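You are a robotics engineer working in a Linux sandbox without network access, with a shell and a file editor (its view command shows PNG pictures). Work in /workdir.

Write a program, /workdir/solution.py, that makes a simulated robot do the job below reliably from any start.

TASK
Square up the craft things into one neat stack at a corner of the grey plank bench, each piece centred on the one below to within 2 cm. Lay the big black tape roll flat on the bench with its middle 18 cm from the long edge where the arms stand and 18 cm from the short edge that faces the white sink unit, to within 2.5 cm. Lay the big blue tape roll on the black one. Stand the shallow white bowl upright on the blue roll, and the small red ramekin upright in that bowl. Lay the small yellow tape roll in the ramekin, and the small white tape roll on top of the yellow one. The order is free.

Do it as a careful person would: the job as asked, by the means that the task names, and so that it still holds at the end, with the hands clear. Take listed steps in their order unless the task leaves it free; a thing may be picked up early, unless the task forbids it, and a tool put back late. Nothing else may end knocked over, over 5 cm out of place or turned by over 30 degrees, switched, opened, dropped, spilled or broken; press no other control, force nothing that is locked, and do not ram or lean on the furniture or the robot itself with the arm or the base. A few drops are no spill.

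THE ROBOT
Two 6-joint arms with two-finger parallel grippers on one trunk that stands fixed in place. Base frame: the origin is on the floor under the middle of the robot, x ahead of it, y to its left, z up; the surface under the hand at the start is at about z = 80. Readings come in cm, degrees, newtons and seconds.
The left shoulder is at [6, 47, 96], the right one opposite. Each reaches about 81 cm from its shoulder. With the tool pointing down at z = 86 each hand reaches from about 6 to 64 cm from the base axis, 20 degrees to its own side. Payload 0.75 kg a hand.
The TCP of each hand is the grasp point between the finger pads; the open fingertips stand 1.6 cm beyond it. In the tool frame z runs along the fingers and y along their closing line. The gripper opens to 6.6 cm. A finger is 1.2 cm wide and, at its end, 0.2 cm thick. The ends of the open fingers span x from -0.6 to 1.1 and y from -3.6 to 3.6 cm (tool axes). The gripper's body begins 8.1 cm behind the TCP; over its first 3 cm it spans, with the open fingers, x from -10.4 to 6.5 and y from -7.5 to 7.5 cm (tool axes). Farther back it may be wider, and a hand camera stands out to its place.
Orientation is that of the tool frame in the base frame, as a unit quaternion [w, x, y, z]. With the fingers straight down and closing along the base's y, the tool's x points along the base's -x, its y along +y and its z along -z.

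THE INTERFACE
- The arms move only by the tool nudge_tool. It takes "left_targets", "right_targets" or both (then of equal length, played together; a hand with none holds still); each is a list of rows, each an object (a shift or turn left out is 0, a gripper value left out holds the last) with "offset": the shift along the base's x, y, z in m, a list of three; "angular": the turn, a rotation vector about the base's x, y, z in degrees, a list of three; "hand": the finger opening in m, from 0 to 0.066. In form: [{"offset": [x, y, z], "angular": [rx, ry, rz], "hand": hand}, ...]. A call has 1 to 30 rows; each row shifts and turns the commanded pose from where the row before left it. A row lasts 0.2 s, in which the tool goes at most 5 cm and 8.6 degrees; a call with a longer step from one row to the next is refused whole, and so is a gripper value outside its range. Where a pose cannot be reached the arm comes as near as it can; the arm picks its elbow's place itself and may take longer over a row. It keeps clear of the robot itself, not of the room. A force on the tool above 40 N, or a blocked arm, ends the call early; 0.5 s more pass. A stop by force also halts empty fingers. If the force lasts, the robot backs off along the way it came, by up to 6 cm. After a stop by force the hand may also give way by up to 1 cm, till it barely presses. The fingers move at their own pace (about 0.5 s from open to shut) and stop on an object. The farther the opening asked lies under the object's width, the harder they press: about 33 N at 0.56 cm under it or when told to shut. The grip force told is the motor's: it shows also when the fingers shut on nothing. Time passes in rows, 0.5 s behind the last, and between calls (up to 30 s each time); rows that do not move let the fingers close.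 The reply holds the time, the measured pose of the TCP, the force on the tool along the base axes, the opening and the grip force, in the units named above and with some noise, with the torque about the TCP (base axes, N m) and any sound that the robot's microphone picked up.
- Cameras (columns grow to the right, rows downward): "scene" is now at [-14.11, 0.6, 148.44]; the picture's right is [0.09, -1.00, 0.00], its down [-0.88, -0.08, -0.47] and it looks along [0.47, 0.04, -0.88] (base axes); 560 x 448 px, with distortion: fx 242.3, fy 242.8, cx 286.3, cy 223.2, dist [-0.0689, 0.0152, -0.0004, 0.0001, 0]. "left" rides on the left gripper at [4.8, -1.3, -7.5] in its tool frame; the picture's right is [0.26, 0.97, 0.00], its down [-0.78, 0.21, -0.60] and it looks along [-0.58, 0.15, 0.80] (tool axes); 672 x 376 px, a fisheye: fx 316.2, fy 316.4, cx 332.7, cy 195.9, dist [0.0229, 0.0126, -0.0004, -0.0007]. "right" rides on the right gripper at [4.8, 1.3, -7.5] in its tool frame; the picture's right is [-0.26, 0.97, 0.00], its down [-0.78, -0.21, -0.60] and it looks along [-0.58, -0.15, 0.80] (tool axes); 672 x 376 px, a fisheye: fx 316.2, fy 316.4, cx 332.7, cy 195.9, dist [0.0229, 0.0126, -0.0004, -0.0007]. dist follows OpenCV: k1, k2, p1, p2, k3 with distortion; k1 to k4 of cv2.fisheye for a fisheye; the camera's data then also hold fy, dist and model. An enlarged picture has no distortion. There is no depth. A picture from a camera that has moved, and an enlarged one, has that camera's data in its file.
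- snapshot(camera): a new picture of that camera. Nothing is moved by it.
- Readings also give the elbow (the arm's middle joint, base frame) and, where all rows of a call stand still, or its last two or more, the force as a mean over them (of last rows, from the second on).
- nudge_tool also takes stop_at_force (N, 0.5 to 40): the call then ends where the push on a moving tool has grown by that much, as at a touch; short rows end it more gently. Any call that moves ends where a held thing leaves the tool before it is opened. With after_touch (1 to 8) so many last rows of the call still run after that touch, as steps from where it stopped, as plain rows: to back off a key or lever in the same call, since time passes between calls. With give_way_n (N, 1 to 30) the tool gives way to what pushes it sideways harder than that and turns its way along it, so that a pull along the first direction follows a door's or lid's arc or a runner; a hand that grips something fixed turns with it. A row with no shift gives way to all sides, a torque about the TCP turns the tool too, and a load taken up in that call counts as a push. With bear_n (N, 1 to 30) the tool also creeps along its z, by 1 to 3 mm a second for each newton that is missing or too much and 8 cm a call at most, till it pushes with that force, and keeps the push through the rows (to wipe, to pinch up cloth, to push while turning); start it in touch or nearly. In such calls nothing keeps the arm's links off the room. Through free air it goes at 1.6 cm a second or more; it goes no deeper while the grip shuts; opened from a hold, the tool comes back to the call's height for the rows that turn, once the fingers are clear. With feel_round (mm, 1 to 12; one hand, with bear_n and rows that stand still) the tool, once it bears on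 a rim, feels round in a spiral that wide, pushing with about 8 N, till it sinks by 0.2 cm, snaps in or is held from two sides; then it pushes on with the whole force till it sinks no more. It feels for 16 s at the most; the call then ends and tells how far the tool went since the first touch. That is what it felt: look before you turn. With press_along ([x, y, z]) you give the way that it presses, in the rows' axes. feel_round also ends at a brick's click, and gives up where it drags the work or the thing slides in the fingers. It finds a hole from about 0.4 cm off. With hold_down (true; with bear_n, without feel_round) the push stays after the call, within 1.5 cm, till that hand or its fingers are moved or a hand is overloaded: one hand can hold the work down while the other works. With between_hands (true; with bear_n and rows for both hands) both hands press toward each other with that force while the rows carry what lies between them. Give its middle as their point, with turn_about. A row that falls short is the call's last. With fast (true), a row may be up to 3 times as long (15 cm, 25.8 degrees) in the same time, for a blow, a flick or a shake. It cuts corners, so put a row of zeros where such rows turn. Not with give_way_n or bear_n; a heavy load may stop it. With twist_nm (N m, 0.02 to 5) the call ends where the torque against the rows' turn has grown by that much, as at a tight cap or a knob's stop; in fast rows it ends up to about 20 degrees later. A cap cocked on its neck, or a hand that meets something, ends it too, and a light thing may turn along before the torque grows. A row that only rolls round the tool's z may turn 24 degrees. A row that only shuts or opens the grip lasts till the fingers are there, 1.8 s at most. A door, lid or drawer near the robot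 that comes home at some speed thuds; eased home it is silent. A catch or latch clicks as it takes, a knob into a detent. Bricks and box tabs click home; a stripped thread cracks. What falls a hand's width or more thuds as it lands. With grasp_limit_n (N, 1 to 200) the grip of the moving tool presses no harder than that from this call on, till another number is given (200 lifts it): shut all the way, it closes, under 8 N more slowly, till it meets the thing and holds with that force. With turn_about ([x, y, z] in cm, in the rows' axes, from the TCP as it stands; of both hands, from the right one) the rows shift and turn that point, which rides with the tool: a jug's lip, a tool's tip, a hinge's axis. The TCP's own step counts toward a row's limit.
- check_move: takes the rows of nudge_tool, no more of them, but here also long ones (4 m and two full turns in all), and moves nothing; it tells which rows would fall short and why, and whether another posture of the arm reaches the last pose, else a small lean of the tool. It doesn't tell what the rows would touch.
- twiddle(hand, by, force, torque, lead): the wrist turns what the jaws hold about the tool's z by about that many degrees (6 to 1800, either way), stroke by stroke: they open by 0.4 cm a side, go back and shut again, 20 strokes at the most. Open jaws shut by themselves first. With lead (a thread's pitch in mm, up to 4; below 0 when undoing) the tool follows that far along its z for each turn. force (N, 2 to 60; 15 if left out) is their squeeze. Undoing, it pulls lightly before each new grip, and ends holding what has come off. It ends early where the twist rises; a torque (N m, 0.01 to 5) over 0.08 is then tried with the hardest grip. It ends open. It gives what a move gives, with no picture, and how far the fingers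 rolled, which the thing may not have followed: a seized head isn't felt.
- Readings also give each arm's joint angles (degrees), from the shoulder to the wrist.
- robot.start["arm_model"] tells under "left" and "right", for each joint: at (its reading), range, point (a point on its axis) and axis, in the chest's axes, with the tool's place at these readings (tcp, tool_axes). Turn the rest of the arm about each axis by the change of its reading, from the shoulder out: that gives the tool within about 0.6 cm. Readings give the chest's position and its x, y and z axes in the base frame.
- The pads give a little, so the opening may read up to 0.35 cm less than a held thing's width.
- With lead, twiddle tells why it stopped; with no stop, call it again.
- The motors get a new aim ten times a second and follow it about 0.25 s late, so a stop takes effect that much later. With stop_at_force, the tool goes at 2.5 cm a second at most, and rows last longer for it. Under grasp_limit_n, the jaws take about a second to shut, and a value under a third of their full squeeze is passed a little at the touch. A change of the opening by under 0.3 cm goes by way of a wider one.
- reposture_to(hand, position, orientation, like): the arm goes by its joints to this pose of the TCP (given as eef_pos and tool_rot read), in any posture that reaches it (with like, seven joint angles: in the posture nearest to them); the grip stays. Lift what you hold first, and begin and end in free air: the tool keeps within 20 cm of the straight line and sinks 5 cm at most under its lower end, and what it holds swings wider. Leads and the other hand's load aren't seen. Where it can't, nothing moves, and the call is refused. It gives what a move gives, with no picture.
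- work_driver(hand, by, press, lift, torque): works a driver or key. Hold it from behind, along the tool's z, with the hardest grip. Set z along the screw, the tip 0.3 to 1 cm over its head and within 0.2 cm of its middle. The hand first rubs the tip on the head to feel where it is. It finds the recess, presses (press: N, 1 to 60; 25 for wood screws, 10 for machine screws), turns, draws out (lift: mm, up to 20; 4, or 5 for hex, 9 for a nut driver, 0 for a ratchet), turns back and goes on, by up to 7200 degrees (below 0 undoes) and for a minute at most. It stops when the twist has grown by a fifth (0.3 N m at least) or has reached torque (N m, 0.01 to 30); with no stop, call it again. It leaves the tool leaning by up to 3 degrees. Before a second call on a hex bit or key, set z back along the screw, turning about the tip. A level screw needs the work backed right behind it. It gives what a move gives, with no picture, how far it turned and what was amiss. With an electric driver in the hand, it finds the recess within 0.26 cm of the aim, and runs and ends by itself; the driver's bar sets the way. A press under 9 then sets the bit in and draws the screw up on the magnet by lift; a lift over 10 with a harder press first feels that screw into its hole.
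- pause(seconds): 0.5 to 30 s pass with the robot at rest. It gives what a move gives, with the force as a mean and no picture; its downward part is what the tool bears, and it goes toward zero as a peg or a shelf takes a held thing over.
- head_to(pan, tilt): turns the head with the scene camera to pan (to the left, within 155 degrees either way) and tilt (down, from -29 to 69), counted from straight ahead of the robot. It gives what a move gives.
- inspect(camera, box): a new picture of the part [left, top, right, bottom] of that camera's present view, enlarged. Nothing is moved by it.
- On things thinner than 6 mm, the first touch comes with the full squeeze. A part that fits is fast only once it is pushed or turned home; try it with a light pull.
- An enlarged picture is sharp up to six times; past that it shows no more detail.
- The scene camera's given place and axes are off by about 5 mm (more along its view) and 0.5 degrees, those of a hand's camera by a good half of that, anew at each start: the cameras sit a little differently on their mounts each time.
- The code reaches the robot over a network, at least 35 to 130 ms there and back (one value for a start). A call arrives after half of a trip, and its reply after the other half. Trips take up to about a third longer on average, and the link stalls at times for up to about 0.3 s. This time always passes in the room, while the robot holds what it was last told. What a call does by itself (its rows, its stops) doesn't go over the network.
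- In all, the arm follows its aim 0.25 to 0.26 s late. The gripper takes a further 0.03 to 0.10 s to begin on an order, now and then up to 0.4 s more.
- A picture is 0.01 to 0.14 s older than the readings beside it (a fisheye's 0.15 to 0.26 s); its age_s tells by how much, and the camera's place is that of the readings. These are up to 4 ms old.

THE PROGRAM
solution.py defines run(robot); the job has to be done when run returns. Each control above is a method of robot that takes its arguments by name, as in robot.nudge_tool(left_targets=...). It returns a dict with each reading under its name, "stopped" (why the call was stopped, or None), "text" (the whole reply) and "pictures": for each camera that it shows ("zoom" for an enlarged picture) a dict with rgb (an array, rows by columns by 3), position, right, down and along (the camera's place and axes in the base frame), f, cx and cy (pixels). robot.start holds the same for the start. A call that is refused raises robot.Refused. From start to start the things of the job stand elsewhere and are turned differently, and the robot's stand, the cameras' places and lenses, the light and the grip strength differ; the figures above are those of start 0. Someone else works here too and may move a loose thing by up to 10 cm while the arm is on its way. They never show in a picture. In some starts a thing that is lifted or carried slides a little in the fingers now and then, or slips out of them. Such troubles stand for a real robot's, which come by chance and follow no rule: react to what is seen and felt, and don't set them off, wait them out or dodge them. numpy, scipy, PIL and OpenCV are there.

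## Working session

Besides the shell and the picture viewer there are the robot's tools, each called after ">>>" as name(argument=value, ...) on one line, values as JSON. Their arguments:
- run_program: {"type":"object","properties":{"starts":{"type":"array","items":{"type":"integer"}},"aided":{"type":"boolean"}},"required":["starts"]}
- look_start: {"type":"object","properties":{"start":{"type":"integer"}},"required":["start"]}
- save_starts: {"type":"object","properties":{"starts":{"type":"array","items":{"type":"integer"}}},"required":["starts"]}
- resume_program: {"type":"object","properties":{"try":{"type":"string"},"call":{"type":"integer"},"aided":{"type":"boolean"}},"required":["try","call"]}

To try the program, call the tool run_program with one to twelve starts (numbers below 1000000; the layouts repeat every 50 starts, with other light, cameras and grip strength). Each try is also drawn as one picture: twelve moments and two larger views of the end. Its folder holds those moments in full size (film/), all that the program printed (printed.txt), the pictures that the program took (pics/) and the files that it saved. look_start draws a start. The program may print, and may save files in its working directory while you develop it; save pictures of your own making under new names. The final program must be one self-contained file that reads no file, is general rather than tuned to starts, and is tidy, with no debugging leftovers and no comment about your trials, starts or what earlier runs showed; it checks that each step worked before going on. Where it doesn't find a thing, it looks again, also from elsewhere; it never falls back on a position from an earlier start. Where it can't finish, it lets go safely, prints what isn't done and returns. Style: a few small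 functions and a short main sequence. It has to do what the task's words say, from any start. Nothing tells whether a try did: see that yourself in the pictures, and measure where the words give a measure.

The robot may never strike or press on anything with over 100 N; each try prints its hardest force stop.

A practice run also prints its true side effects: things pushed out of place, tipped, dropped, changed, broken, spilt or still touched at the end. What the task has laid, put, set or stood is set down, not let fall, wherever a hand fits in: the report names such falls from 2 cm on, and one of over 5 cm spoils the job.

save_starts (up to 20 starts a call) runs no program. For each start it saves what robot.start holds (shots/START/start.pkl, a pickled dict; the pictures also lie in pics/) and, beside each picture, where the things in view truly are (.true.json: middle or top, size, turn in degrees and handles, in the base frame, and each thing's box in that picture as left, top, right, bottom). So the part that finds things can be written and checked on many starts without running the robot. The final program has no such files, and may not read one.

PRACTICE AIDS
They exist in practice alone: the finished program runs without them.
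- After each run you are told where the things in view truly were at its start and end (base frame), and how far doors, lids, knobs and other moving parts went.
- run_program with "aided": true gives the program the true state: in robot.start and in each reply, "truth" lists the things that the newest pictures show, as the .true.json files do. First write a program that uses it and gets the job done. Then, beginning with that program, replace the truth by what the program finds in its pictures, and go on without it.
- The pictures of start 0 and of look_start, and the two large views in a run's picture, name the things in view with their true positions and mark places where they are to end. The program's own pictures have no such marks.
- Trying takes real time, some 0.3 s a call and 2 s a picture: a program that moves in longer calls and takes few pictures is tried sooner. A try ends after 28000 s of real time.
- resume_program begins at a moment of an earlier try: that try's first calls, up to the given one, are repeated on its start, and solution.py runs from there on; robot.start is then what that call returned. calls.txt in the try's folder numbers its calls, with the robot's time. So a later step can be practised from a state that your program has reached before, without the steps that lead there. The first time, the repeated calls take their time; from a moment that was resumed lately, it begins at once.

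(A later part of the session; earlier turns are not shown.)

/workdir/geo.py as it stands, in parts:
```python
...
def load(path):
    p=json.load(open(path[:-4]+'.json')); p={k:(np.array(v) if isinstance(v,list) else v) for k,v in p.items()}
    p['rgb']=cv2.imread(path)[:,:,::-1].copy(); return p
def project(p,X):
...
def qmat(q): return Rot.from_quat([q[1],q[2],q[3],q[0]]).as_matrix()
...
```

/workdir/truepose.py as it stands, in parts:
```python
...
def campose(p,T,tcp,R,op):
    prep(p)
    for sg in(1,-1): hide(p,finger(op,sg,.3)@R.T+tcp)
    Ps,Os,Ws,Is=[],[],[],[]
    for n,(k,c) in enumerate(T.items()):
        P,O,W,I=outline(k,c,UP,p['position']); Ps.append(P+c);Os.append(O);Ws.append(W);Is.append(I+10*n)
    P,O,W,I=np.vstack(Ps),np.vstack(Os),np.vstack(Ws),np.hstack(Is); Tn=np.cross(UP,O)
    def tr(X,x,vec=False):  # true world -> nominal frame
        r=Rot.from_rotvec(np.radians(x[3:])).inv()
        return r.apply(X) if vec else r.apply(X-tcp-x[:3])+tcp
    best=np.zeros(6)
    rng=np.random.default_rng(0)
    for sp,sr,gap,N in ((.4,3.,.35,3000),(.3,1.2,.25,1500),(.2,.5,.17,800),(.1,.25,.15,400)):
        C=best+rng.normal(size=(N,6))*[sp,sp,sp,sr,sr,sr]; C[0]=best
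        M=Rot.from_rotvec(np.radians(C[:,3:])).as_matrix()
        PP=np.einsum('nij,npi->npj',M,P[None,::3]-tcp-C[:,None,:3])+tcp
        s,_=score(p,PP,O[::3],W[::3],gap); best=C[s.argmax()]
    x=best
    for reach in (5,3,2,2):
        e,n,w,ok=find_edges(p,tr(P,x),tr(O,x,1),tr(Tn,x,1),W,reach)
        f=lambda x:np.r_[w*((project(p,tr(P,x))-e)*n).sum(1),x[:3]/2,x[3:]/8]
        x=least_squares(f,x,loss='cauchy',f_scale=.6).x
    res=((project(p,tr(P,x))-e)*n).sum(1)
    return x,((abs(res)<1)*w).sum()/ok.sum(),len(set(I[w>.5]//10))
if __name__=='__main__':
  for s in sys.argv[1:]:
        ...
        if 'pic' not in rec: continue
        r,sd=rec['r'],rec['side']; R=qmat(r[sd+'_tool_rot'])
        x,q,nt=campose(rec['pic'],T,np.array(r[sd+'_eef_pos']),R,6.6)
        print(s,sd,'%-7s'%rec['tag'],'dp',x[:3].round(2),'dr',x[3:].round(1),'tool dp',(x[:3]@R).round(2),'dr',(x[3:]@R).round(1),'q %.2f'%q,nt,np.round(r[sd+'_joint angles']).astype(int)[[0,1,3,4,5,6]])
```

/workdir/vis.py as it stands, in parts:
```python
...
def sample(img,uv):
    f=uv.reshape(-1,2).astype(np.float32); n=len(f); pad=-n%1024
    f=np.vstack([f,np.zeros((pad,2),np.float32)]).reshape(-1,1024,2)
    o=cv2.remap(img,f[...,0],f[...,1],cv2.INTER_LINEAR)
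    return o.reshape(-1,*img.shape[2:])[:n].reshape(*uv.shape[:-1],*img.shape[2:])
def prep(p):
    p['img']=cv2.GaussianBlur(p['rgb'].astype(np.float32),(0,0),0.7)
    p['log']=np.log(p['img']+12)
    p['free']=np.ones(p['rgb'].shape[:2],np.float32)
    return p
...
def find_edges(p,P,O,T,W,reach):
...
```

```bash
cd /workdir && cat > mount.py <<'EOF'
import pickle
from vis import *
from scipy.optimize import least_squares
from PIL import Image
np.set_printoptions(suppress=True,linewidth=200,precision=3)
def toolview(p,tcp,R):
    q=dict(p); q['position']=(p['position']-tcp)@R
    for k in('right','down','along'): q[k]=p[k]@R
    return prep(q)
M0=np.array([-.15,.22,1.05,.22,.2,.3,1.55])
def edges(m,op):
    xa,sa,xb,sb,t0,st,zt=m
    d=np.linspace(.15,4.6,20); P=[];O=[];T=[]
    for sg in(1,-1):
        P.append(np.c_[xa-sa*d,sg*op/2+0*d,zt-d]); O.append(np.tile([-1,-sg*.5,.2],(20,1))); T.append(np.tile([-sa,0,-1],(20,1)))
        P.append(np.c_[xb+sb*d,sg*(op/2+t0+st*d),zt-d]); O.append(np.tile([.7,sg*.7,.3],(20,1))); T.append(np.tile([sb,sg*st,-1],(20,1)))
        x=np.linspace(xa+.15,xb-.15,6)
        P.append(np.c_[x,sg*op/2+0*x,zt+0*x]); O.append(np.tile([0,-sg*.5,1],(6,1))); T.append(np.tile([1,0,0],(6,1)))
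    return np.vstack(P),np.vstack(O),np.vstack(T)
def grid(r,n): a=np.linspace(-r,r,n); return np.stack(np.meshgrid(a,a,a),-1).reshape(-1,3)
def fitmount(views,m):
    best=np.zeros(3)
    for r,n,gap in((.8,17,.06),(.12,9,.03)):
        C=best+grid(r,n); s=0
        for v,op in views:
            P,O,T=edges(m,op); X=P-C[:,None]
            a,b,c=[sample(v['log'],project(v,X+k*gap*O)).mean(-1) for k in(-2.5,-1,1)]
            ok=sample(v['free'],project(v,X+gap*O))>.99
            s=s+((np.tanh(5*np.maximum(c-b,.5*(b-c)))-np.tanh(5*abs(a-b)))*ok).sum(1)
        best=C[s.argmax()]
    return best,s.max()/len(views)/len(P)
def draw(v,op,m,x):
    im=(255*(v['rgb']/255)**.6).astype(np.uint8)
    for u in project(v,edges(m,op)[0]-x): cv2.circle(im,tuple(np.round(u).astype(int).tolist()),1,(0,255,0),-1)
    return im
if __name__=='__main__':
    V=[]
    for s in range(50):
        d=pickle.load(open(f'shots/{s}/start.pkl','rb'))
        for sd in('left','right'): V.append((toolview(d['pictures'][sd],np.array(d[sd+'_eef_pos']),qmat(d[sd+'_tool_rot'])),d[sd+'_opening']))
    m=M0
    for it in range(2):
        F=[fitmount([v],m) for v in V]; X=np.array([f[0] for f in F]); print('mean',X[::2].mean(0),X[1::2].mean(0),'sd',X.std(0),'q',np.percentile([f[1] for f in F],[0,10,50]))
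        E=[]
        for (v,op),x in zip(V,X):
            P,O,T=edges(m,op); E.append(find_edges(v,P-x,O,T,np.tile(DARK,(len(P),1)),3))
        def f(z):
            return np.r_[np.hstack([w*((project(v,edges(z[:7],op)[0]-x)-e)*n).sum(1) for (v,op),x,(e,n,w,ok) in zip(V,z[7:].reshape(-1,3),E)]),z[7:].reshape(-1,3).mean(0)*100]
        import scipy.sparse as sp
        n=len(edges(m,6.6)[0]); Js=sp.vstack([sp.hstack([np.ones((n*100,7)),sp.kron(sp.eye(100),np.ones((n,3)))]),np.ones((3,307))])
        r=least_squares(f,np.r_[m,X.ravel()],loss='soft_l1',f_scale=.5,max_nfev=8); m=r.x[:7]; print(m,np.median(abs(r.fun[r.fun!=0])))
    print(X[:12],r.x[7:].reshape(-1,3)[:12])
    ims=[draw(*V[i],m,r.x[7:].reshape(-1,3)[i]) for i in range(6)]
    Image.fromarray(np.vstack([np.hstack(ims[i:i+2]) for i in(0,2,4)])).save('m.png')
EOF
time python3 mount.py
```

```text
mean [-0.073  0.076  0.602] [-0.073 -0.012  0.67 ] sd [0.242 0.226 0.25 ] q [0.285 0.336 0.406]
[-0.173  0.23   1.049  0.229  0.201  0.305  1.556] 0.45968151347040637
mean [-0.064  0.046  0.682] [-0.035  0.033  0.635] sd [0.256 0.246 0.284] q [0.293 0.343 0.404]
[-0.269  0.21   1.059  0.222  0.209  0.331  1.588] 0.40059899705779933
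[[-0.13  0.13  0.69]
 [ 0.2   0.07  0.86]
 [ 0.1   0.1   0.42]
 [-0.33 -0.37  0.89]
 [-0.3   0.23  0.86]
 [ 0.14 -0.1   0.52]
 [-0.1  -0.2   0.47]
 [-0.26 -0.02  0.82]
 [-0.03 -0.07  0.69]
 [ 0.2  -0.3   0.59]
 [ 0.3  -0.23  0.76]
 [-0.13 -0.23  0.82]] [[-0.136  0.132  0.689]
 [ 0.198  0.068  0.857]
 [ 0.097  0.103  0.417]
 [-0.331 -0.375  0.889]
 [-0.304  0.228  0.86 ]
 [ 0.134 -0.101  0.517]
 [-0.094 -0.203  0.472]
 [-0.253 -0.023  0.821]
 [-0.023 -0.071  0.693]
 [ 0.196 -0.298  0.589]
 [ 0.301 -0.225  0.759]
 [-0.135 -0.237  0.817]]
real	1m48.242s
user	1m22.134s
sys	0m7.895s
```

View /workdir/m.png

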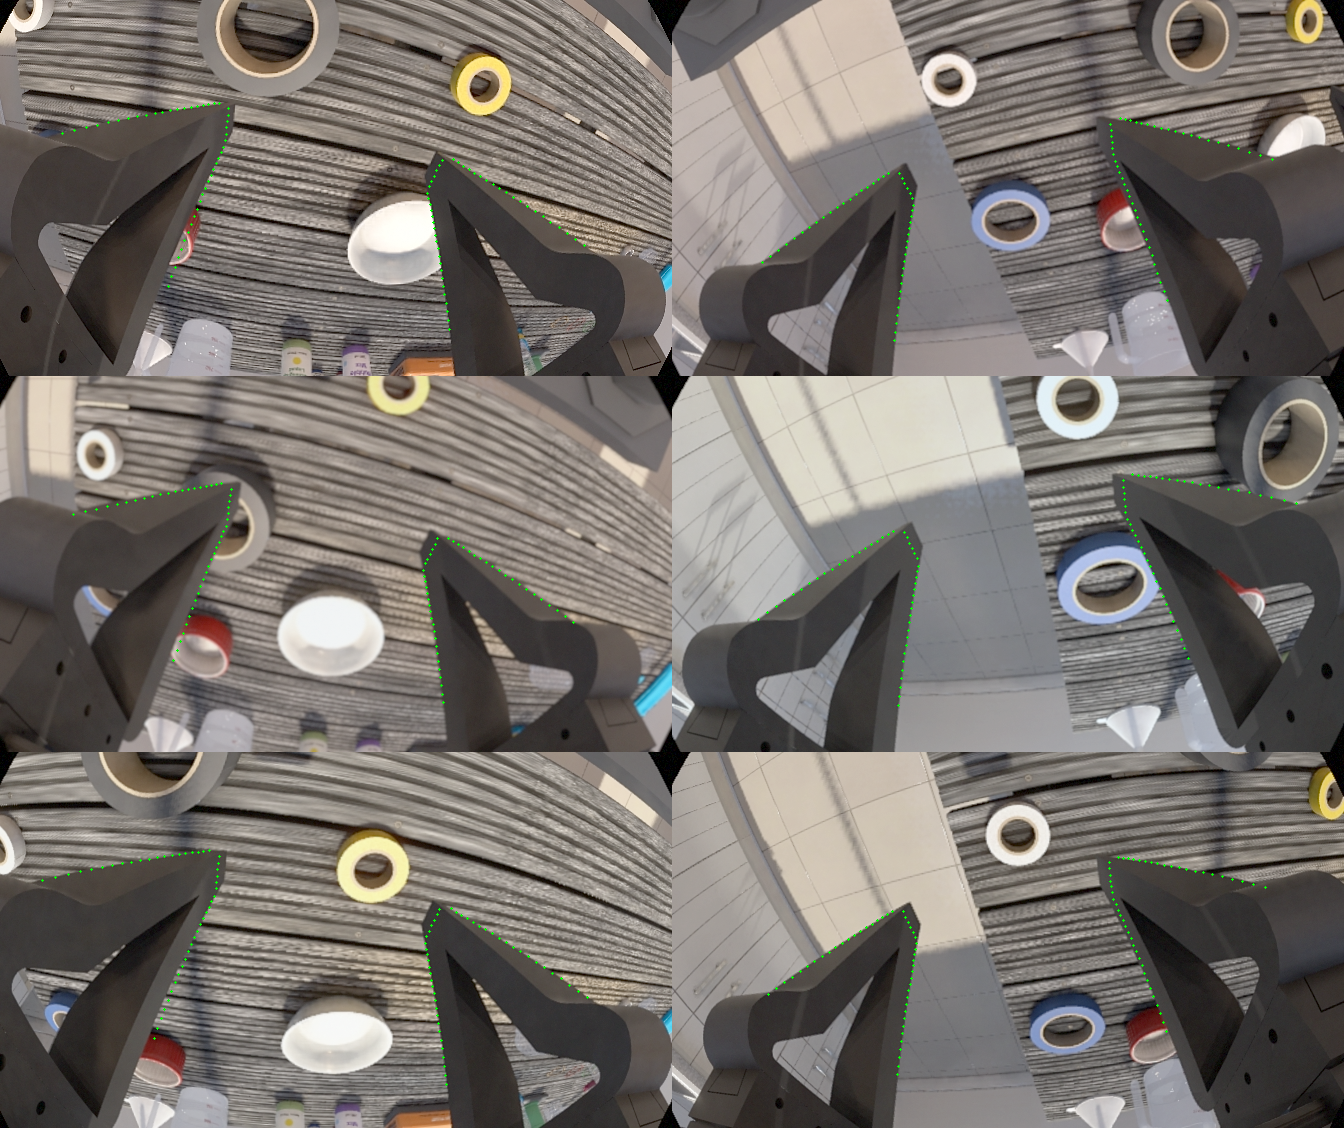

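```bash
cd /workdir && cat > mount2.py <<'EOF'
from mount import *
import mount, scipy.sparse as sp
def edges(m,op):
    xa,sa,xb,sb,t0,st,zt,y0,ky=m
    d=np.linspace(.15,4.6,20); P=[];O=[];T=[]
    for sg in(1,-1):
        P.append(np.c_[xa-sa*d,sg*(op/2+y0+ky*d),zt-d]); O.append(np.tile([-1,-sg*.5,.2],(20,1))); T.append(np.tile([-sa,sg*ky,-1],(20,1)))
        P.append(np.c_[xb+sb*d,sg*(op/2+y0+t0+st*d),zt-d]); O.append(np.tile([.7,sg*.7,.3],(20,1))); T.append(np.tile([sb,sg*st,-1],(20,1)))
        x=np.linspace(xa+.15,xb-.15,10)
        P.append(np.c_[x,sg*(op/2+y0)+0*x,zt+0*x]); O.append(np.tile([0,-sg*.5,1],(10,1))); T.append(np.tile([1,0,0],(10,1)))
    return np.vstack(P),np.vstack(O),np.vstack(T)
mount.edges=edges
if __name__=='__main__':
    V=[]
    for s in range(50):
        d=pickle.load(open(f'shots/{s}/start.pkl','rb'))
        for sd in('left','right'): V.append((toolview(d['pictures'][sd],np.array(d[sd+'_eef_pos']),qmat(d[sd+'_tool_rot'])),d[sd+'_opening']))
    m=np.array([-.1,.2,1.05,.2,.2,.32,1.55,-.0,.055]); N=len(V)
    for it in range(3):
        F=[fitmount([v],m) for v in V]; X=np.array([f[0] for f in F]); print('mean',X[::2].mean(0),X[1::2].mean(0),'sd',X.std(0),'q',np.percentile([f[1] for f in F],[0,10,50]))
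        for reach in (5,3):
            E=[]
            for (v,op),x in zip(V,X):
                P,O,T=edges(m,op); E.append(find_edges(v,P-x,O,T,np.tile(DARK,(len(P),1)),reach))
            m0=m
            def f(z):
                return np.r_[np.hstack([w*((project(v,edges(z[:9],op)[0]-x)-e)*n).sum(1) for (v,op),x,(e,n,w,ok) in zip(V,z[9:].reshape(-1,3),E)]),(z[:9]-m0)*3,(z[4]-.2)*100]
            z=np.r_[m,X.ravel()]; n=len(edges(m,6.6)[0])
            for k in range(5):
                r=f(z); Jm=np.zeros((len(r),len(z)))
                for i in range(9): dz=z.copy(); dz[i]+=1e-4; Jm[:,i]=(f(dz)-r)/1e-4
                for i in range(3):
                    dz=z.copy(); dz[9+i::3]+=1e-4; g=(f(dz)-r)/1e-4
                    for j in range(N): Jm[j*n:(j+1)*n,9+3*j+i]=g[j*n:(j+1)*n]
                w=1/(1+(r/.8)**2); w[-10:]=1; C=np.c_[np.zeros((3,9)),np.tile(np.eye(3),N)]*20
                z-=np.linalg.solve(Jm.T@(w[:,None]*Jm)+C.T@C,Jm.T@(w*r)+C.T@C@z)
            X0=X; m=z[:9]; X=z[9:].reshape(-1,3); print(m,np.median(abs(r[r!=0])))
    X0=np.array([fitmount([v],m)[0] for v in V]); print('grid-lsq',(X0-X).mean(0),(X0-X).std(0),abs(X0-X).max(0),X.std(0))
    ims=[draw(*V[i],m,X0[i]) for i in range(4)]
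    Image.fromarray(np.vstack([np.hstack(ims[i:i+2]) for i in(0,2)])).save('m.png')
EOF
time python3 mount2.py
```

```text
mean [0.092 0.026 0.009] [0.037 0.007 0.189] sd [0.266 0.196 0.308] q [0.259 0.299 0.357]
[ 0.879  0.311  1.673  0.211  0.213  0.369 -0.216 -0.666  0.091] 0.2988089703419865
[ 1.526  0.349  2.175  0.211  0.2    0.393 -1.386 -1.093  0.101] 0.2628468822656418
mean [ 0.009  0.429 -0.002] [-0.028 -0.415  0.171] sd [0.182 0.447 0.215] q [0.422 0.516 0.606]
[ 1.855  0.361  2.432  0.208  0.194  0.406 -1.982 -1.313  0.102] 0.29371327769732175
[ 2.048  0.363  2.583  0.208  0.189  0.409 -2.336 -1.442  0.101] 0.27158337466592913
mean [-0.006  0.567  0.016] [-0.033 -0.554  0.172] sd [0.16  0.575 0.192] q [0.295 0.468 0.557]
[ 2.384  0.363  2.849  0.209  0.188  0.404 -2.956 -1.666  0.102] 0.3070174126733516
[ 2.577  0.364  3.001  0.209  0.183  0.402 -3.309 -1.795  0.102] 0.27661516618538207
grid-lsq [ 0.027 -0.001 -0.016] [0.124 0.126 0.246] [0.621 0.598 1.018] [0.136 0.702 0.168]
real	1m47.983s
user	1m17.680s
sys	0m21.692s
```

View /workdir/m.png

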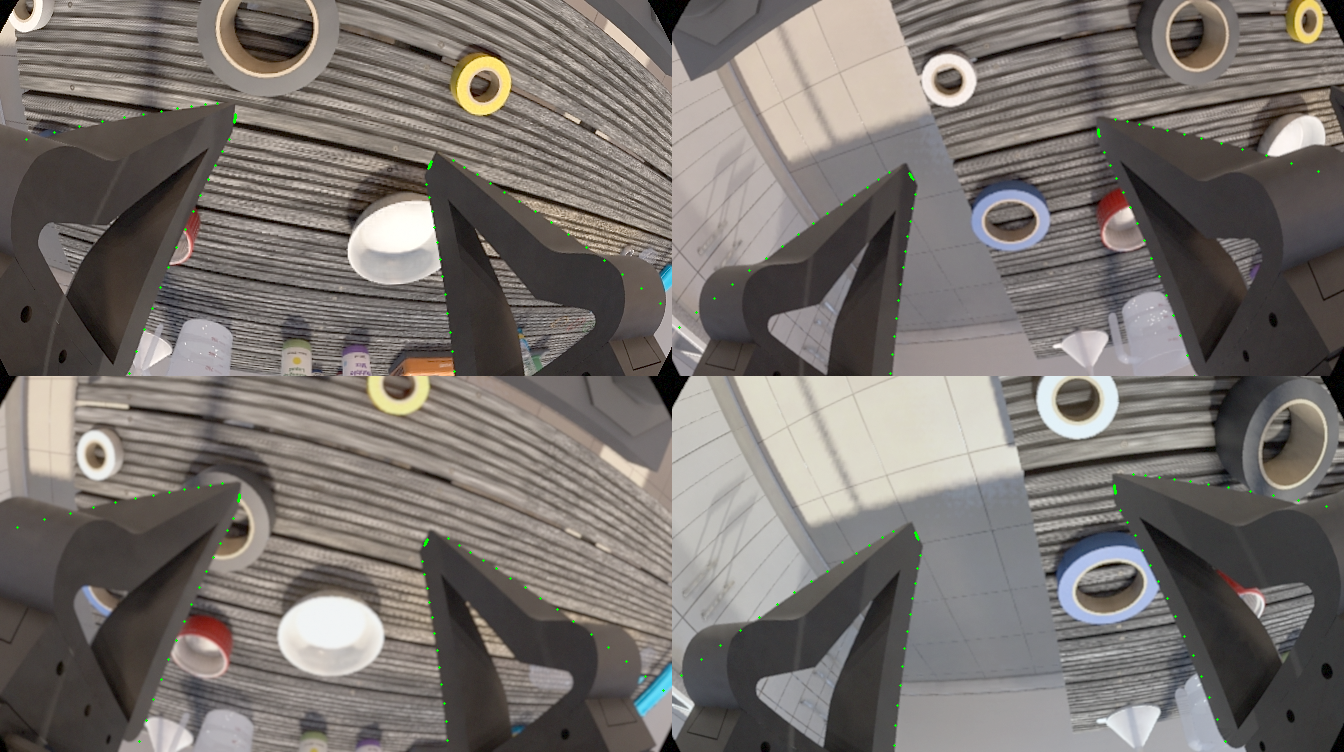

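```bash
cd /workdir; ls; cat geo.py; cat kin.py; cat vis.py
```

```text
geo.py
kin.py
m.png
m2.png
mont.py
mount.py
mount2.py
pics
reach.py
runs
shots
solution.py
start0
truepose.py
vis.py
import json, numpy as np, cv2
from scipy.spatial.transform import Rotation as Rot
def load(path):
    p=json.load(open(path[:-4]+'.json')); p={k:(np.array(v) if isinstance(v,list) else v) for k,v in p.items()}
    p['rgb']=cv2.imread(path)[:,:,::-1].copy(); return p
def project(p,X):
    d=np.asarray(X,float)-p['position']; x,y,z=d@p['right'],d@p['down'],d@p['along']
    if p.get('model')=='fisheye':
        r=np.hypot(x,y)+1e-9; t=np.arctan2(r,z); k=p['dist']
        s=t*(1+k[0]*t**2+k[1]*t**4+k[2]*t**6+k[3]*t**8)/r; a,b=x*s,y*s
    else:
        a,b=x/z,y/z
        if 'dist' in p:
            k=p['dist']; r2=a*a+b*b; s=1+k[0]*r2+k[1]*r2*r2; a,b=a*s+2*k[2]*a*b+k[3]*(r2+2*a*a),b*s+k[2]*(r2+2*b*b)+2*k[3]*a*b
    return np.stack([p['cx']+p['f']*a,p['cy']+p.get('fy',p['f'])*b],-1)
def qmat(q): return Rot.from_quat([q[1],q[2],q[3],q[0]]).as_matrix()
def rectify(p,O,U,V,ur,vr,res=40,gamma=0.5,grid=True):
    us=np.arange(ur[0],ur[1],1/res); vs=np.arange(vr[0],vr[1],1/res)
    X=O+us[None,:,None]*U+vs[:,None,None]*V
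    uv=project(p,X).astype(np.float32)
    im=cv2.remap(p['rgb'],uv[...,0],uv[...,1],cv2.INTER_CUBIC)
    im=(255*(im/255.)**gamma).astype(np.uint8)
    if grid:
        for u in range(int(np.ceil(ur[0])),int(ur[1])+1):
            for v in range(int(np.ceil(vr[0])),int(vr[1])+1):
                cv2.circle(im,(int((u-ur[0])*res),int((v-vr[0])*res)),2 if u and v else 3,(0,255,0) if u and v else (255,0,0),-1)
    return im
import numpy as np
from scipy.spatial.transform import Rotation as Rot
J=[0,1,3,4,5,6]
class Kin:
    def __init__(s,m,chest=(0,0,96.)):
        s.at=np.array(m['at'])[J]; s.pt=np.array(m['point'])[J]+chest; s.ax=np.array(m['axis'])[J]; s.ax/=np.linalg.norm(s.ax,axis=1)[:,None]
        s.tcp=np.array(m['tcp'])+chest; s.R=Rot.from_matrix(np.array(m['tool_axes']).T)
    def fk(s,q):
        p,R=s.tcp,s.R
        for i in range(5,-1,-1):
            r=Rot.from_rotvec(s.ax[i]*np.radians(q[i]-s.at[i])); p=r.apply(p-s.pt[i])+s.pt[i]; R=r*R
        return p,R
    def tw(s,a,b): return np.r_[b[0]-a[0],np.degrees((b[1]*a[1].inv()).as_rotvec())]
    def ik(s,p,R,q):
        q=np.array(q,float)
        for _ in range(8):
            f=s.fk(q); Jm=np.array([s.tw(f,s.fk(q+.01*e))/.01 for e in np.eye(6)]).T
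            q+=np.linalg.solve(Jm,s.tw(f,(p,R)))
        return q
import numpy as np, cv2
from scipy.spatial.transform import Rotation as Rot
from scipy.spatial import ConvexHull
from geo import project, qmat
UP=np.array([0,0,1.])
LUM=(.33,.34,.33); DARK=(-.33,-.34,-.33)
# radius, depth, colour step inside-outside, part
EDGES={
 'black':[(4.07,0,(1.2,.3,-.9),0),(3.78,0,DARK,0),(5.72,0,LUM,1)],
 'blue':[(4.07,0,(1,0,-1),0),(3.8,0,DARK,0),(5.6,0,(-.4,.2,.9),0),(5.6,2.5,(-1,0,1),1)],
 'bowl':[(6.95,.05,LUM,0)],
 'ramekin':[(4.2,.0,(-.5,.7,.5),0),(4.42,.25,(1.5,-1,-.5),-1)],
 'yellow':[(3.1,0,(.5,.5,0),0),(2.02,0,(0,-1.5,.8),0),(1.7,0,DARK,0),(3.1,1.9,(.5,.5,-1),1)],
 'white':[(3.1,0,LUM,0),(2.02,0,(.3,-.3,-1),0),(1.7,0,DARK,0)],
}
HEIGHT={'black':4.8,'blue':2.5,'bowl':4.3,'ramekin':4.6,'yellow':1.9,'white':1.9}
def sample(img,uv):
    f=uv.reshape(-1,2).astype(np.float32); n=len(f); pad=-n%1024
    f=np.vstack([f,np.zeros((pad,2),np.float32)]).reshape(-1,1024,2)
    o=cv2.remap(img,f[...,0],f[...,1],cv2.INTER_LINEAR)
    return o.reshape(-1,*img.shape[2:])[:n].reshape(*uv.shape[:-1],*img.shape[2:])
def prep(p):
    p['img']=cv2.GaussianBlur(p['rgb'].astype(np.float32),(0,0),0.7)
    p['log']=np.log(p['img']+12)
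    p['free']=np.ones(p['rgb'].shape[:2],np.float32)
    return p
def hide(p,pts,grow=3):
    pts=np.asarray(pts,float); t=np.linspace(0,1,9)[:,None,None]
    m=np.zeros(p['free'].shape,np.uint8)
    for tri in ConvexHull(pts).simplices:
        a=pts[tri]; e=(a*(1-t)+np.roll(a,-1,0)*t).transpose(1,0,2).reshape(-1,3)
        cv2.fillPoly(m,[np.clip(project(p,e),-3000,3000).round().astype(np.int32)],1)
    p['free'][cv2.dilate(m,np.ones((2*grow+1,)*2,np.uint8))>0]=0
def finger(opening,sg,m=0.):
    out=[]
    for z,x0,x1,t in ((1.55+m,-.15,1.05,.2),(-4.2,-1.4,2.4,2.0),(-5.6,-1.8,3.2,2.1)):
        out+=[(x,sg*(opening/2+y),z) for x in (x0-m,x1+m) for y in (-m,t+m)]
    return np.array(out)
def outline(kind,top,up,eye,n=48):
    a=np.arange(n)*2*np.pi/n
    u=np.cross([0,1,0],up); u/=np.linalg.norm(u); v=np.cross(up,u)
    out=np.cos(a)[:,None]*u+np.sin(a)[:,None]*v
    P,O,W,I=[],[],[],[]
    for i,(r,d,w,part) in enumerate(EDGES[kind]):
        q=r*out-d*up; view=eye-top-q; c=(view*out).sum(1)/np.linalg.norm(view,axis=1)
        k=c*part>0.08 if part else np.ones(n,bool)
        P.append(q[k]);O.append(out[k]);W.append(np.tile(w,(k.sum(),1)));I.append(np.full(k.sum(),i))
    return np.vstack(P),np.vstack(O),np.vstack(W),np.hstack(I)
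def score(p,P,O,W,gap):
    a,b=project(p,P-gap*O),project(p,P+gap*O)
    ok=sample(p['free'],b)>.99
    g=np.tanh(4*((sample(p['log'],a)-sample(p['log'],b))*W).sum(-1))
    return (g*ok).sum(-1),ok.sum(-1)
def find_edges(p,P,O,T,W,reach):
    uv=project(p,P); t=project(p,P+.02*T)-uv; n=np.stack([t[:,1],-t[:,0]],1); n/=np.linalg.norm(n,axis=1)[:,None]+1e-12
    n*=np.sign((n*(project(p,P+.02*O)-uv)).sum(1))[:,None]
    s=np.arange(-reach-1,reach+1.01,.5)
    q=uv[:,None]+s[None,:,None]*n[:,None]
    prof=sample(p['img'],q); ok=sample(p['free'],q).min(1)>.99
    g=((prof[:,:-4]-prof[:,4:])*W[:,None]).sum(-1)/(prof.mean((1,2))[:,None]+12); s=s[2:-2]
    j=g.argmax(1); i=np.arange(len(j)); jj=j.clip(1,len(s)-2)
    a,b,c=g[i,jj-1],g[i,jj],g[i,jj+1]
    off=s[jj]+.25*(a-c)/np.minimum(a-2*b+c,-1e-6)
    w=np.clip(b/.12,0,1)*(j==jj)*ok
    return uv+(off*(j==jj))[:,None]*n,n,w,ok
```

```bash
cd /workdir; cat solution.py; cat truepose.py; cat mount2.py; cat mont.py
```

```text
import numpy as np
from scipy.spatial.transform import Rotation as Rot
J=[0,1,3,4,5,6]
class Kin:
    def __init__(s,m,chest=(0,0,96.)):
        s.at=np.array(m['at'])[J]; s.pt=np.array(m['point'])[J]+chest; s.ax=np.array(m['axis'])[J]; s.ax/=np.linalg.norm(s.ax,axis=1)[:,None]
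        s.tcp=np.array(m['tcp'])+chest; s.R=Rot.from_matrix(np.array(m['tool_axes']).T)
    def fk(s,q):
        p,R=s.tcp,s.R
        for i in range(5,-1,-1):
            r=Rot.from_rotvec(s.ax[i]*np.radians(q[i]-s.at[i])); p=r.apply(p-s.pt[i])+s.pt[i]; R=r*R
        return p,R
    def tw(s,a,b): return np.r_[b[0]-a[0],np.degrees((b[1]*a[1].inv()).as_rotvec())]
    def ik(s,p,R,q):
        q=np.array(q,float)
        for _ in range(8):
            f=s.fk(q); Jm=np.array([s.tw(f,s.fk(q+.01*e))/.01 for e in np.eye(6)]).T
            q+=np.linalg.solve(Jm,s.tw(f,(p,R)))
        return q
import pickle
def qmat(q): return Rot.from_quat([q[1],q[2],q[3],q[0]])
DOWN=Rot.from_matrix(np.diag([-1.,1,-1]))
def pose(yaw,tilt=0,roll=0): return Rot.from_euler('z',yaw,degrees=True)*Rot.from_euler('y',-tilt,degrees=True)*Rot.from_euler('x',roll,degrees=True)*DOWN
B=np.array([.2,1.0,.55,.25,.45,.25]); LOG=[]
class Arm:
    def __init__(s,robot,side):
        s.robot,s.side=robot,side; s.r=robot.start; s.k=Kin(s.r['arm_model'][side]); s.s=np.zeros(6)
    def cur(s): return np.array(s.r[s.side+'_eef_pos']),qmat(s.r[s.side+'_tool_rot'])
    def q(s): return np.array(s.r[s.side+'_joint angles'])[J]
    def jac(s):
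        q=s.q(); f=s.k.fk(q); return np.array([s.k.tw(f,s.k.fk(q+.01*e))/.01 for e in np.eye(6)]).T
    def rel(s,tw,step=3.0):
        d,rv=tw[:3],tw[3:]
        n=int(max(1,np.ceil(np.linalg.norm(d)/step),np.ceil(np.linalg.norm(rv)/8)))
        rows=[{'offset':list(d/n/100),'angular':list(rv/n)} for _ in range(n)]+[{'offset':[0,0,0]}]
        a=s.cur()
        s.r=s.robot.nudge_tool(**{s.side+'_targets':rows})
        Ji=np.linalg.inv(s.jac())
        s.s=np.clip(s.s+Ji@tw,-B,B)
        LOG.append((s.side,s.q(),Ji@tw,Ji@s.k.tw(a,s.cur())))
    def go(s,p,R,g=0):
        tw=s.k.tw(s.cur(),(np.array(p),R))
        if g:
            Jm=s.jac(); dq=np.linalg.solve(Jm,tw)
            tw=Jm@(dq+g*(np.sign(dq)*B-s.s)*(abs(dq)>.25*B))
        s.rel(tw)
        return s.k.tw(s.cur(),(np.array(p),R))
def run(robot):
    np.set_printoptions(suppress=True,linewidth=200)
    L,R=Arm(robot,'left'),Arm(robot,'right')
    L.go([25,45,112],DOWN)
    rng=np.random.default_rng(1)
    for p,t in (([45,-47,95],0),([60,-47,92],0),([72,-47,90],30)):
        R.go(p,pose(0,t))
        for g in (0,.6,.9):
            E=[]
            for k in range(6):
                goal=p+rng.normal(size=3)*[.5,.5,.3]
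                E.append([R.go(goal,pose(0,t),g) for i in range(3)])
            E=np.array(E)
            print(p,g,'rms',np.sqrt((E[...,:3]**2).mean(0)).round(2).tolist(),'max',abs(E[...,:3]).max(0).round(2).tolist(),'rot',np.sqrt((E[:,-1,3:]**2).mean(0)).round(1))
    pickle.dump(LOG,open('log.pkl','wb'))
import pickle,sys,json
from vis import *
from scipy.optimize import least_squares
NAMES={'duct tape':'black','masking tape':'blue','shallow bowl':'bowl','ramekin':'ramekin'}
def things(truth):
    out={}; sm=[]
    for t in truth:
        if 'centre' not in t: continue
        c=np.array([t['centre'][0],t['centre'][1],t['foot_top_z'][1]])
        if t['name'] in NAMES: out[NAMES[t['name']]]=c
        elif t['name']=='insulating tape': sm.append(c)
    sm.sort(key=lambda c:c[1]); out['white'],out['yellow']=sm[0],sm[-1]
    return out
def campose(p,T,tcp,R,op):
    prep(p)
    for sg in(1,-1): hide(p,finger(op,sg,.3)@R.T+tcp)
    Ps,Os,Ws,Is=[],[],[],[]
    for n,(k,c) in enumerate(T.items()):
        P,O,W,I=outline(k,c,UP,p['position']); Ps.append(P+c);Os.append(O);Ws.append(W);Is.append(I+10*n)
    P,O,W,I=np.vstack(Ps),np.vstack(Os),np.vstack(Ws),np.hstack(Is); Tn=np.cross(UP,O)
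    def tr(X,x,vec=False):  # true world -> nominal frame
        r=Rot.from_rotvec(np.radians(x[3:])).inv()
        return r.apply(X) if vec else r.apply(X-tcp-x[:3])+tcp
    best=np.zeros(6)
    rng=np.random.default_rng(0)
    for sp,sr,gap,N in ((.4,3.,.35,3000),(.3,1.2,.25,1500),(.2,.5,.17,800),(.1,.25,.15,400)):
        C=best+rng.normal(size=(N,6))*[sp,sp,sp,sr,sr,sr]; C[0]=best
        M=Rot.from_rotvec(np.radians(C[:,3:])).as_matrix()
        PP=np.einsum('nij,npi->npj',M,P[None,::3]-tcp-C[:,None,:3])+tcp
        s,_=score(p,PP,O[::3],W[::3],gap); best=C[s.argmax()]
    x=best
    for reach in (5,3,2,2):
        e,n,w,ok=find_edges(p,tr(P,x),tr(O,x,1),tr(Tn,x,1),W,reach)
        f=lambda x:np.r_[w*((project(p,tr(P,x))-e)*n).sum(1),x[:3]/2,x[3:]/8]
        x=least_squares(f,x,loss='cauchy',f_scale=.6).x
    res=((project(p,tr(P,x))-e)*n).sum(1)
    return x,((abs(res)<1)*w).sum()/ok.sum(),len(set(I[w>.5]//10))
if __name__=='__main__':
  for s in sys.argv[1:]:
    T=things(json.load(open(f'shots/{s}/pics/000_scene.true.json'))['things'])
    for rec in pickle.load(open(f'runs/007_start{s}/log.pkl','rb')):
        if 'pic' not in rec: continue
        r,sd=rec['r'],rec['side']; R=qmat(r[sd+'_tool_rot'])
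        x,q,nt=campose(rec['pic'],T,np.array(r[sd+'_eef_pos']),R,6.6)
        print(s,sd,'%-7s'%rec['tag'],'dp',x[:3].round(2),'dr',x[3:].round(1),'tool dp',(x[:3]@R).round(2),'dr',(x[3:]@R).round(1),'q %.2f'%q,nt,np.round(r[sd+'_joint angles']).astype(int)[[0,1,3,4,5,6]])
from mount import *
import mount, scipy.sparse as sp
def edges(m,op):
    xa,sa,xb,sb,t0,st,zt,y0,ky=m
    d=np.linspace(.15,4.6,20); P=[];O=[];T=[]
    for sg in(1,-1):
        P.append(np.c_[xa-sa*d,sg*(op/2+y0+ky*d),zt-d]); O.append(np.tile([-1,-sg*.5,.2],(20,1))); T.append(np.tile([-sa,sg*ky,-1],(20,1)))
        P.append(np.c_[xb+sb*d,sg*(op/2+y0+t0+st*d),zt-d]); O.append(np.tile([.7,sg*.7,.3],(20,1))); T.append(np.tile([sb,sg*st,-1],(20,1)))
        x=np.linspace(xa+.15,xb-.15,10)
        P.append(np.c_[x,sg*(op/2+y0)+0*x,zt+0*x]); O.append(np.tile([0,-sg*.5,1],(10,1))); T.append(np.tile([1,0,0],(10,1)))
    return np.vstack(P),np.vstack(O),np.vstack(T)
mount.edges=edges
if __name__=='__main__':
    V=[]
    for s in range(50):
        d=pickle.load(open(f'shots/{s}/start.pkl','rb'))
        for sd in('left','right'): V.append((toolview(d['pictures'][sd],np.array(d[sd+'_eef_pos']),qmat(d[sd+'_tool_rot'])),d[sd+'_opening']))
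    m=np.array([-.1,.2,1.05,.2,.2,.32,1.55,-.0,.055]); N=len(V)
    for it in range(3):
        F=[fitmount([v],m) for v in V]; X=np.array([f[0] for f in F]); print('mean',X[::2].mean(0),X[1::2].mean(0),'sd',X.std(0),'q',np.percentile([f[1] for f in F],[0,10,50]))
        for reach in (5,3):
            E=[]
            for (v,op),x in zip(V,X):
                P,O,T=edges(m,op); E.append(find_edges(v,P-x,O,T,np.tile(DARK,(len(P),1)),reach))
            m0=m
            def f(z):
                return np.r_[np.hstack([w*((project(v,edges(z[:9],op)[0]-x)-e)*n).sum(1) for (v,op),x,(e,n,w,ok) in zip(V,z[9:].reshape(-1,3),E)]),(z[:9]-m0)*3,(z[4]-.2)*100]
            z=np.r_[m,X.ravel()]; n=len(edges(m,6.6)[0])
            for k in range(5):
                r=f(z); Jm=np.zeros((len(r),len(z)))
                for i in range(9): dz=z.copy(); dz[i]+=1e-4; Jm[:,i]=(f(dz)-r)/1e-4
                for i in range(3):
                    dz=z.copy(); dz[9+i::3]+=1e-4; g=(f(dz)-r)/1e-4
                    for j in range(N): Jm[j*n:(j+1)*n,9+3*j+i]=g[j*n:(j+1)*n]
                w=1/(1+(r/.8)**2); w[-10:]=1; C=np.c_[np.zeros((3,9)),np.tile(np.eye(3),N)]*20
                z-=np.linalg.solve(Jm.T@(w[:,None]*Jm)+C.T@C,Jm.T@(w*r)+C.T@C@z)
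            X0=X; m=z[:9]; X=z[9:].reshape(-1,3); print(m,np.median(abs(r[r!=0])))
    X0=np.array([fitmount([v],m)[0] for v in V]); print('grid-lsq',(X0-X).mean(0),(X0-X).std(0),abs(X0-X).max(0),X.std(0))
    ims=[draw(*V[i],m,X0[i]) for i in range(4)]
    Image.fromarray(np.vstack([np.hstack(ims[i:i+2]) for i in(0,2)])).save('m.png')
import sys
from PIL import Image, ImageDraw
def mont(files,cols=3,out='/workdir/m.png',scale=1.0):
    ims=[Image.open(f).convert('RGB') for f in files]
    ims=[im.resize((int(im.width*scale),int(im.height*scale))) for im in ims]
    w=max(i.width for i in ims);h=max(i.height for i in ims)
    W=Image.new('RGB',(w*cols,h*((len(ims)+cols-1)//cols)))
    for i,im in enumerate(ims):
        ImageDraw.Draw(im).text((2,2),files[i].split('/')[-1],fill=(0,255,0))
        W.paste(im,((i%cols)*w,(i//cols)*h))
    W.save(out)
if __name__=='__main__':
    mont(sys.argv[3:],int(sys.argv[1]),scale=float(sys.argv[2]))
```

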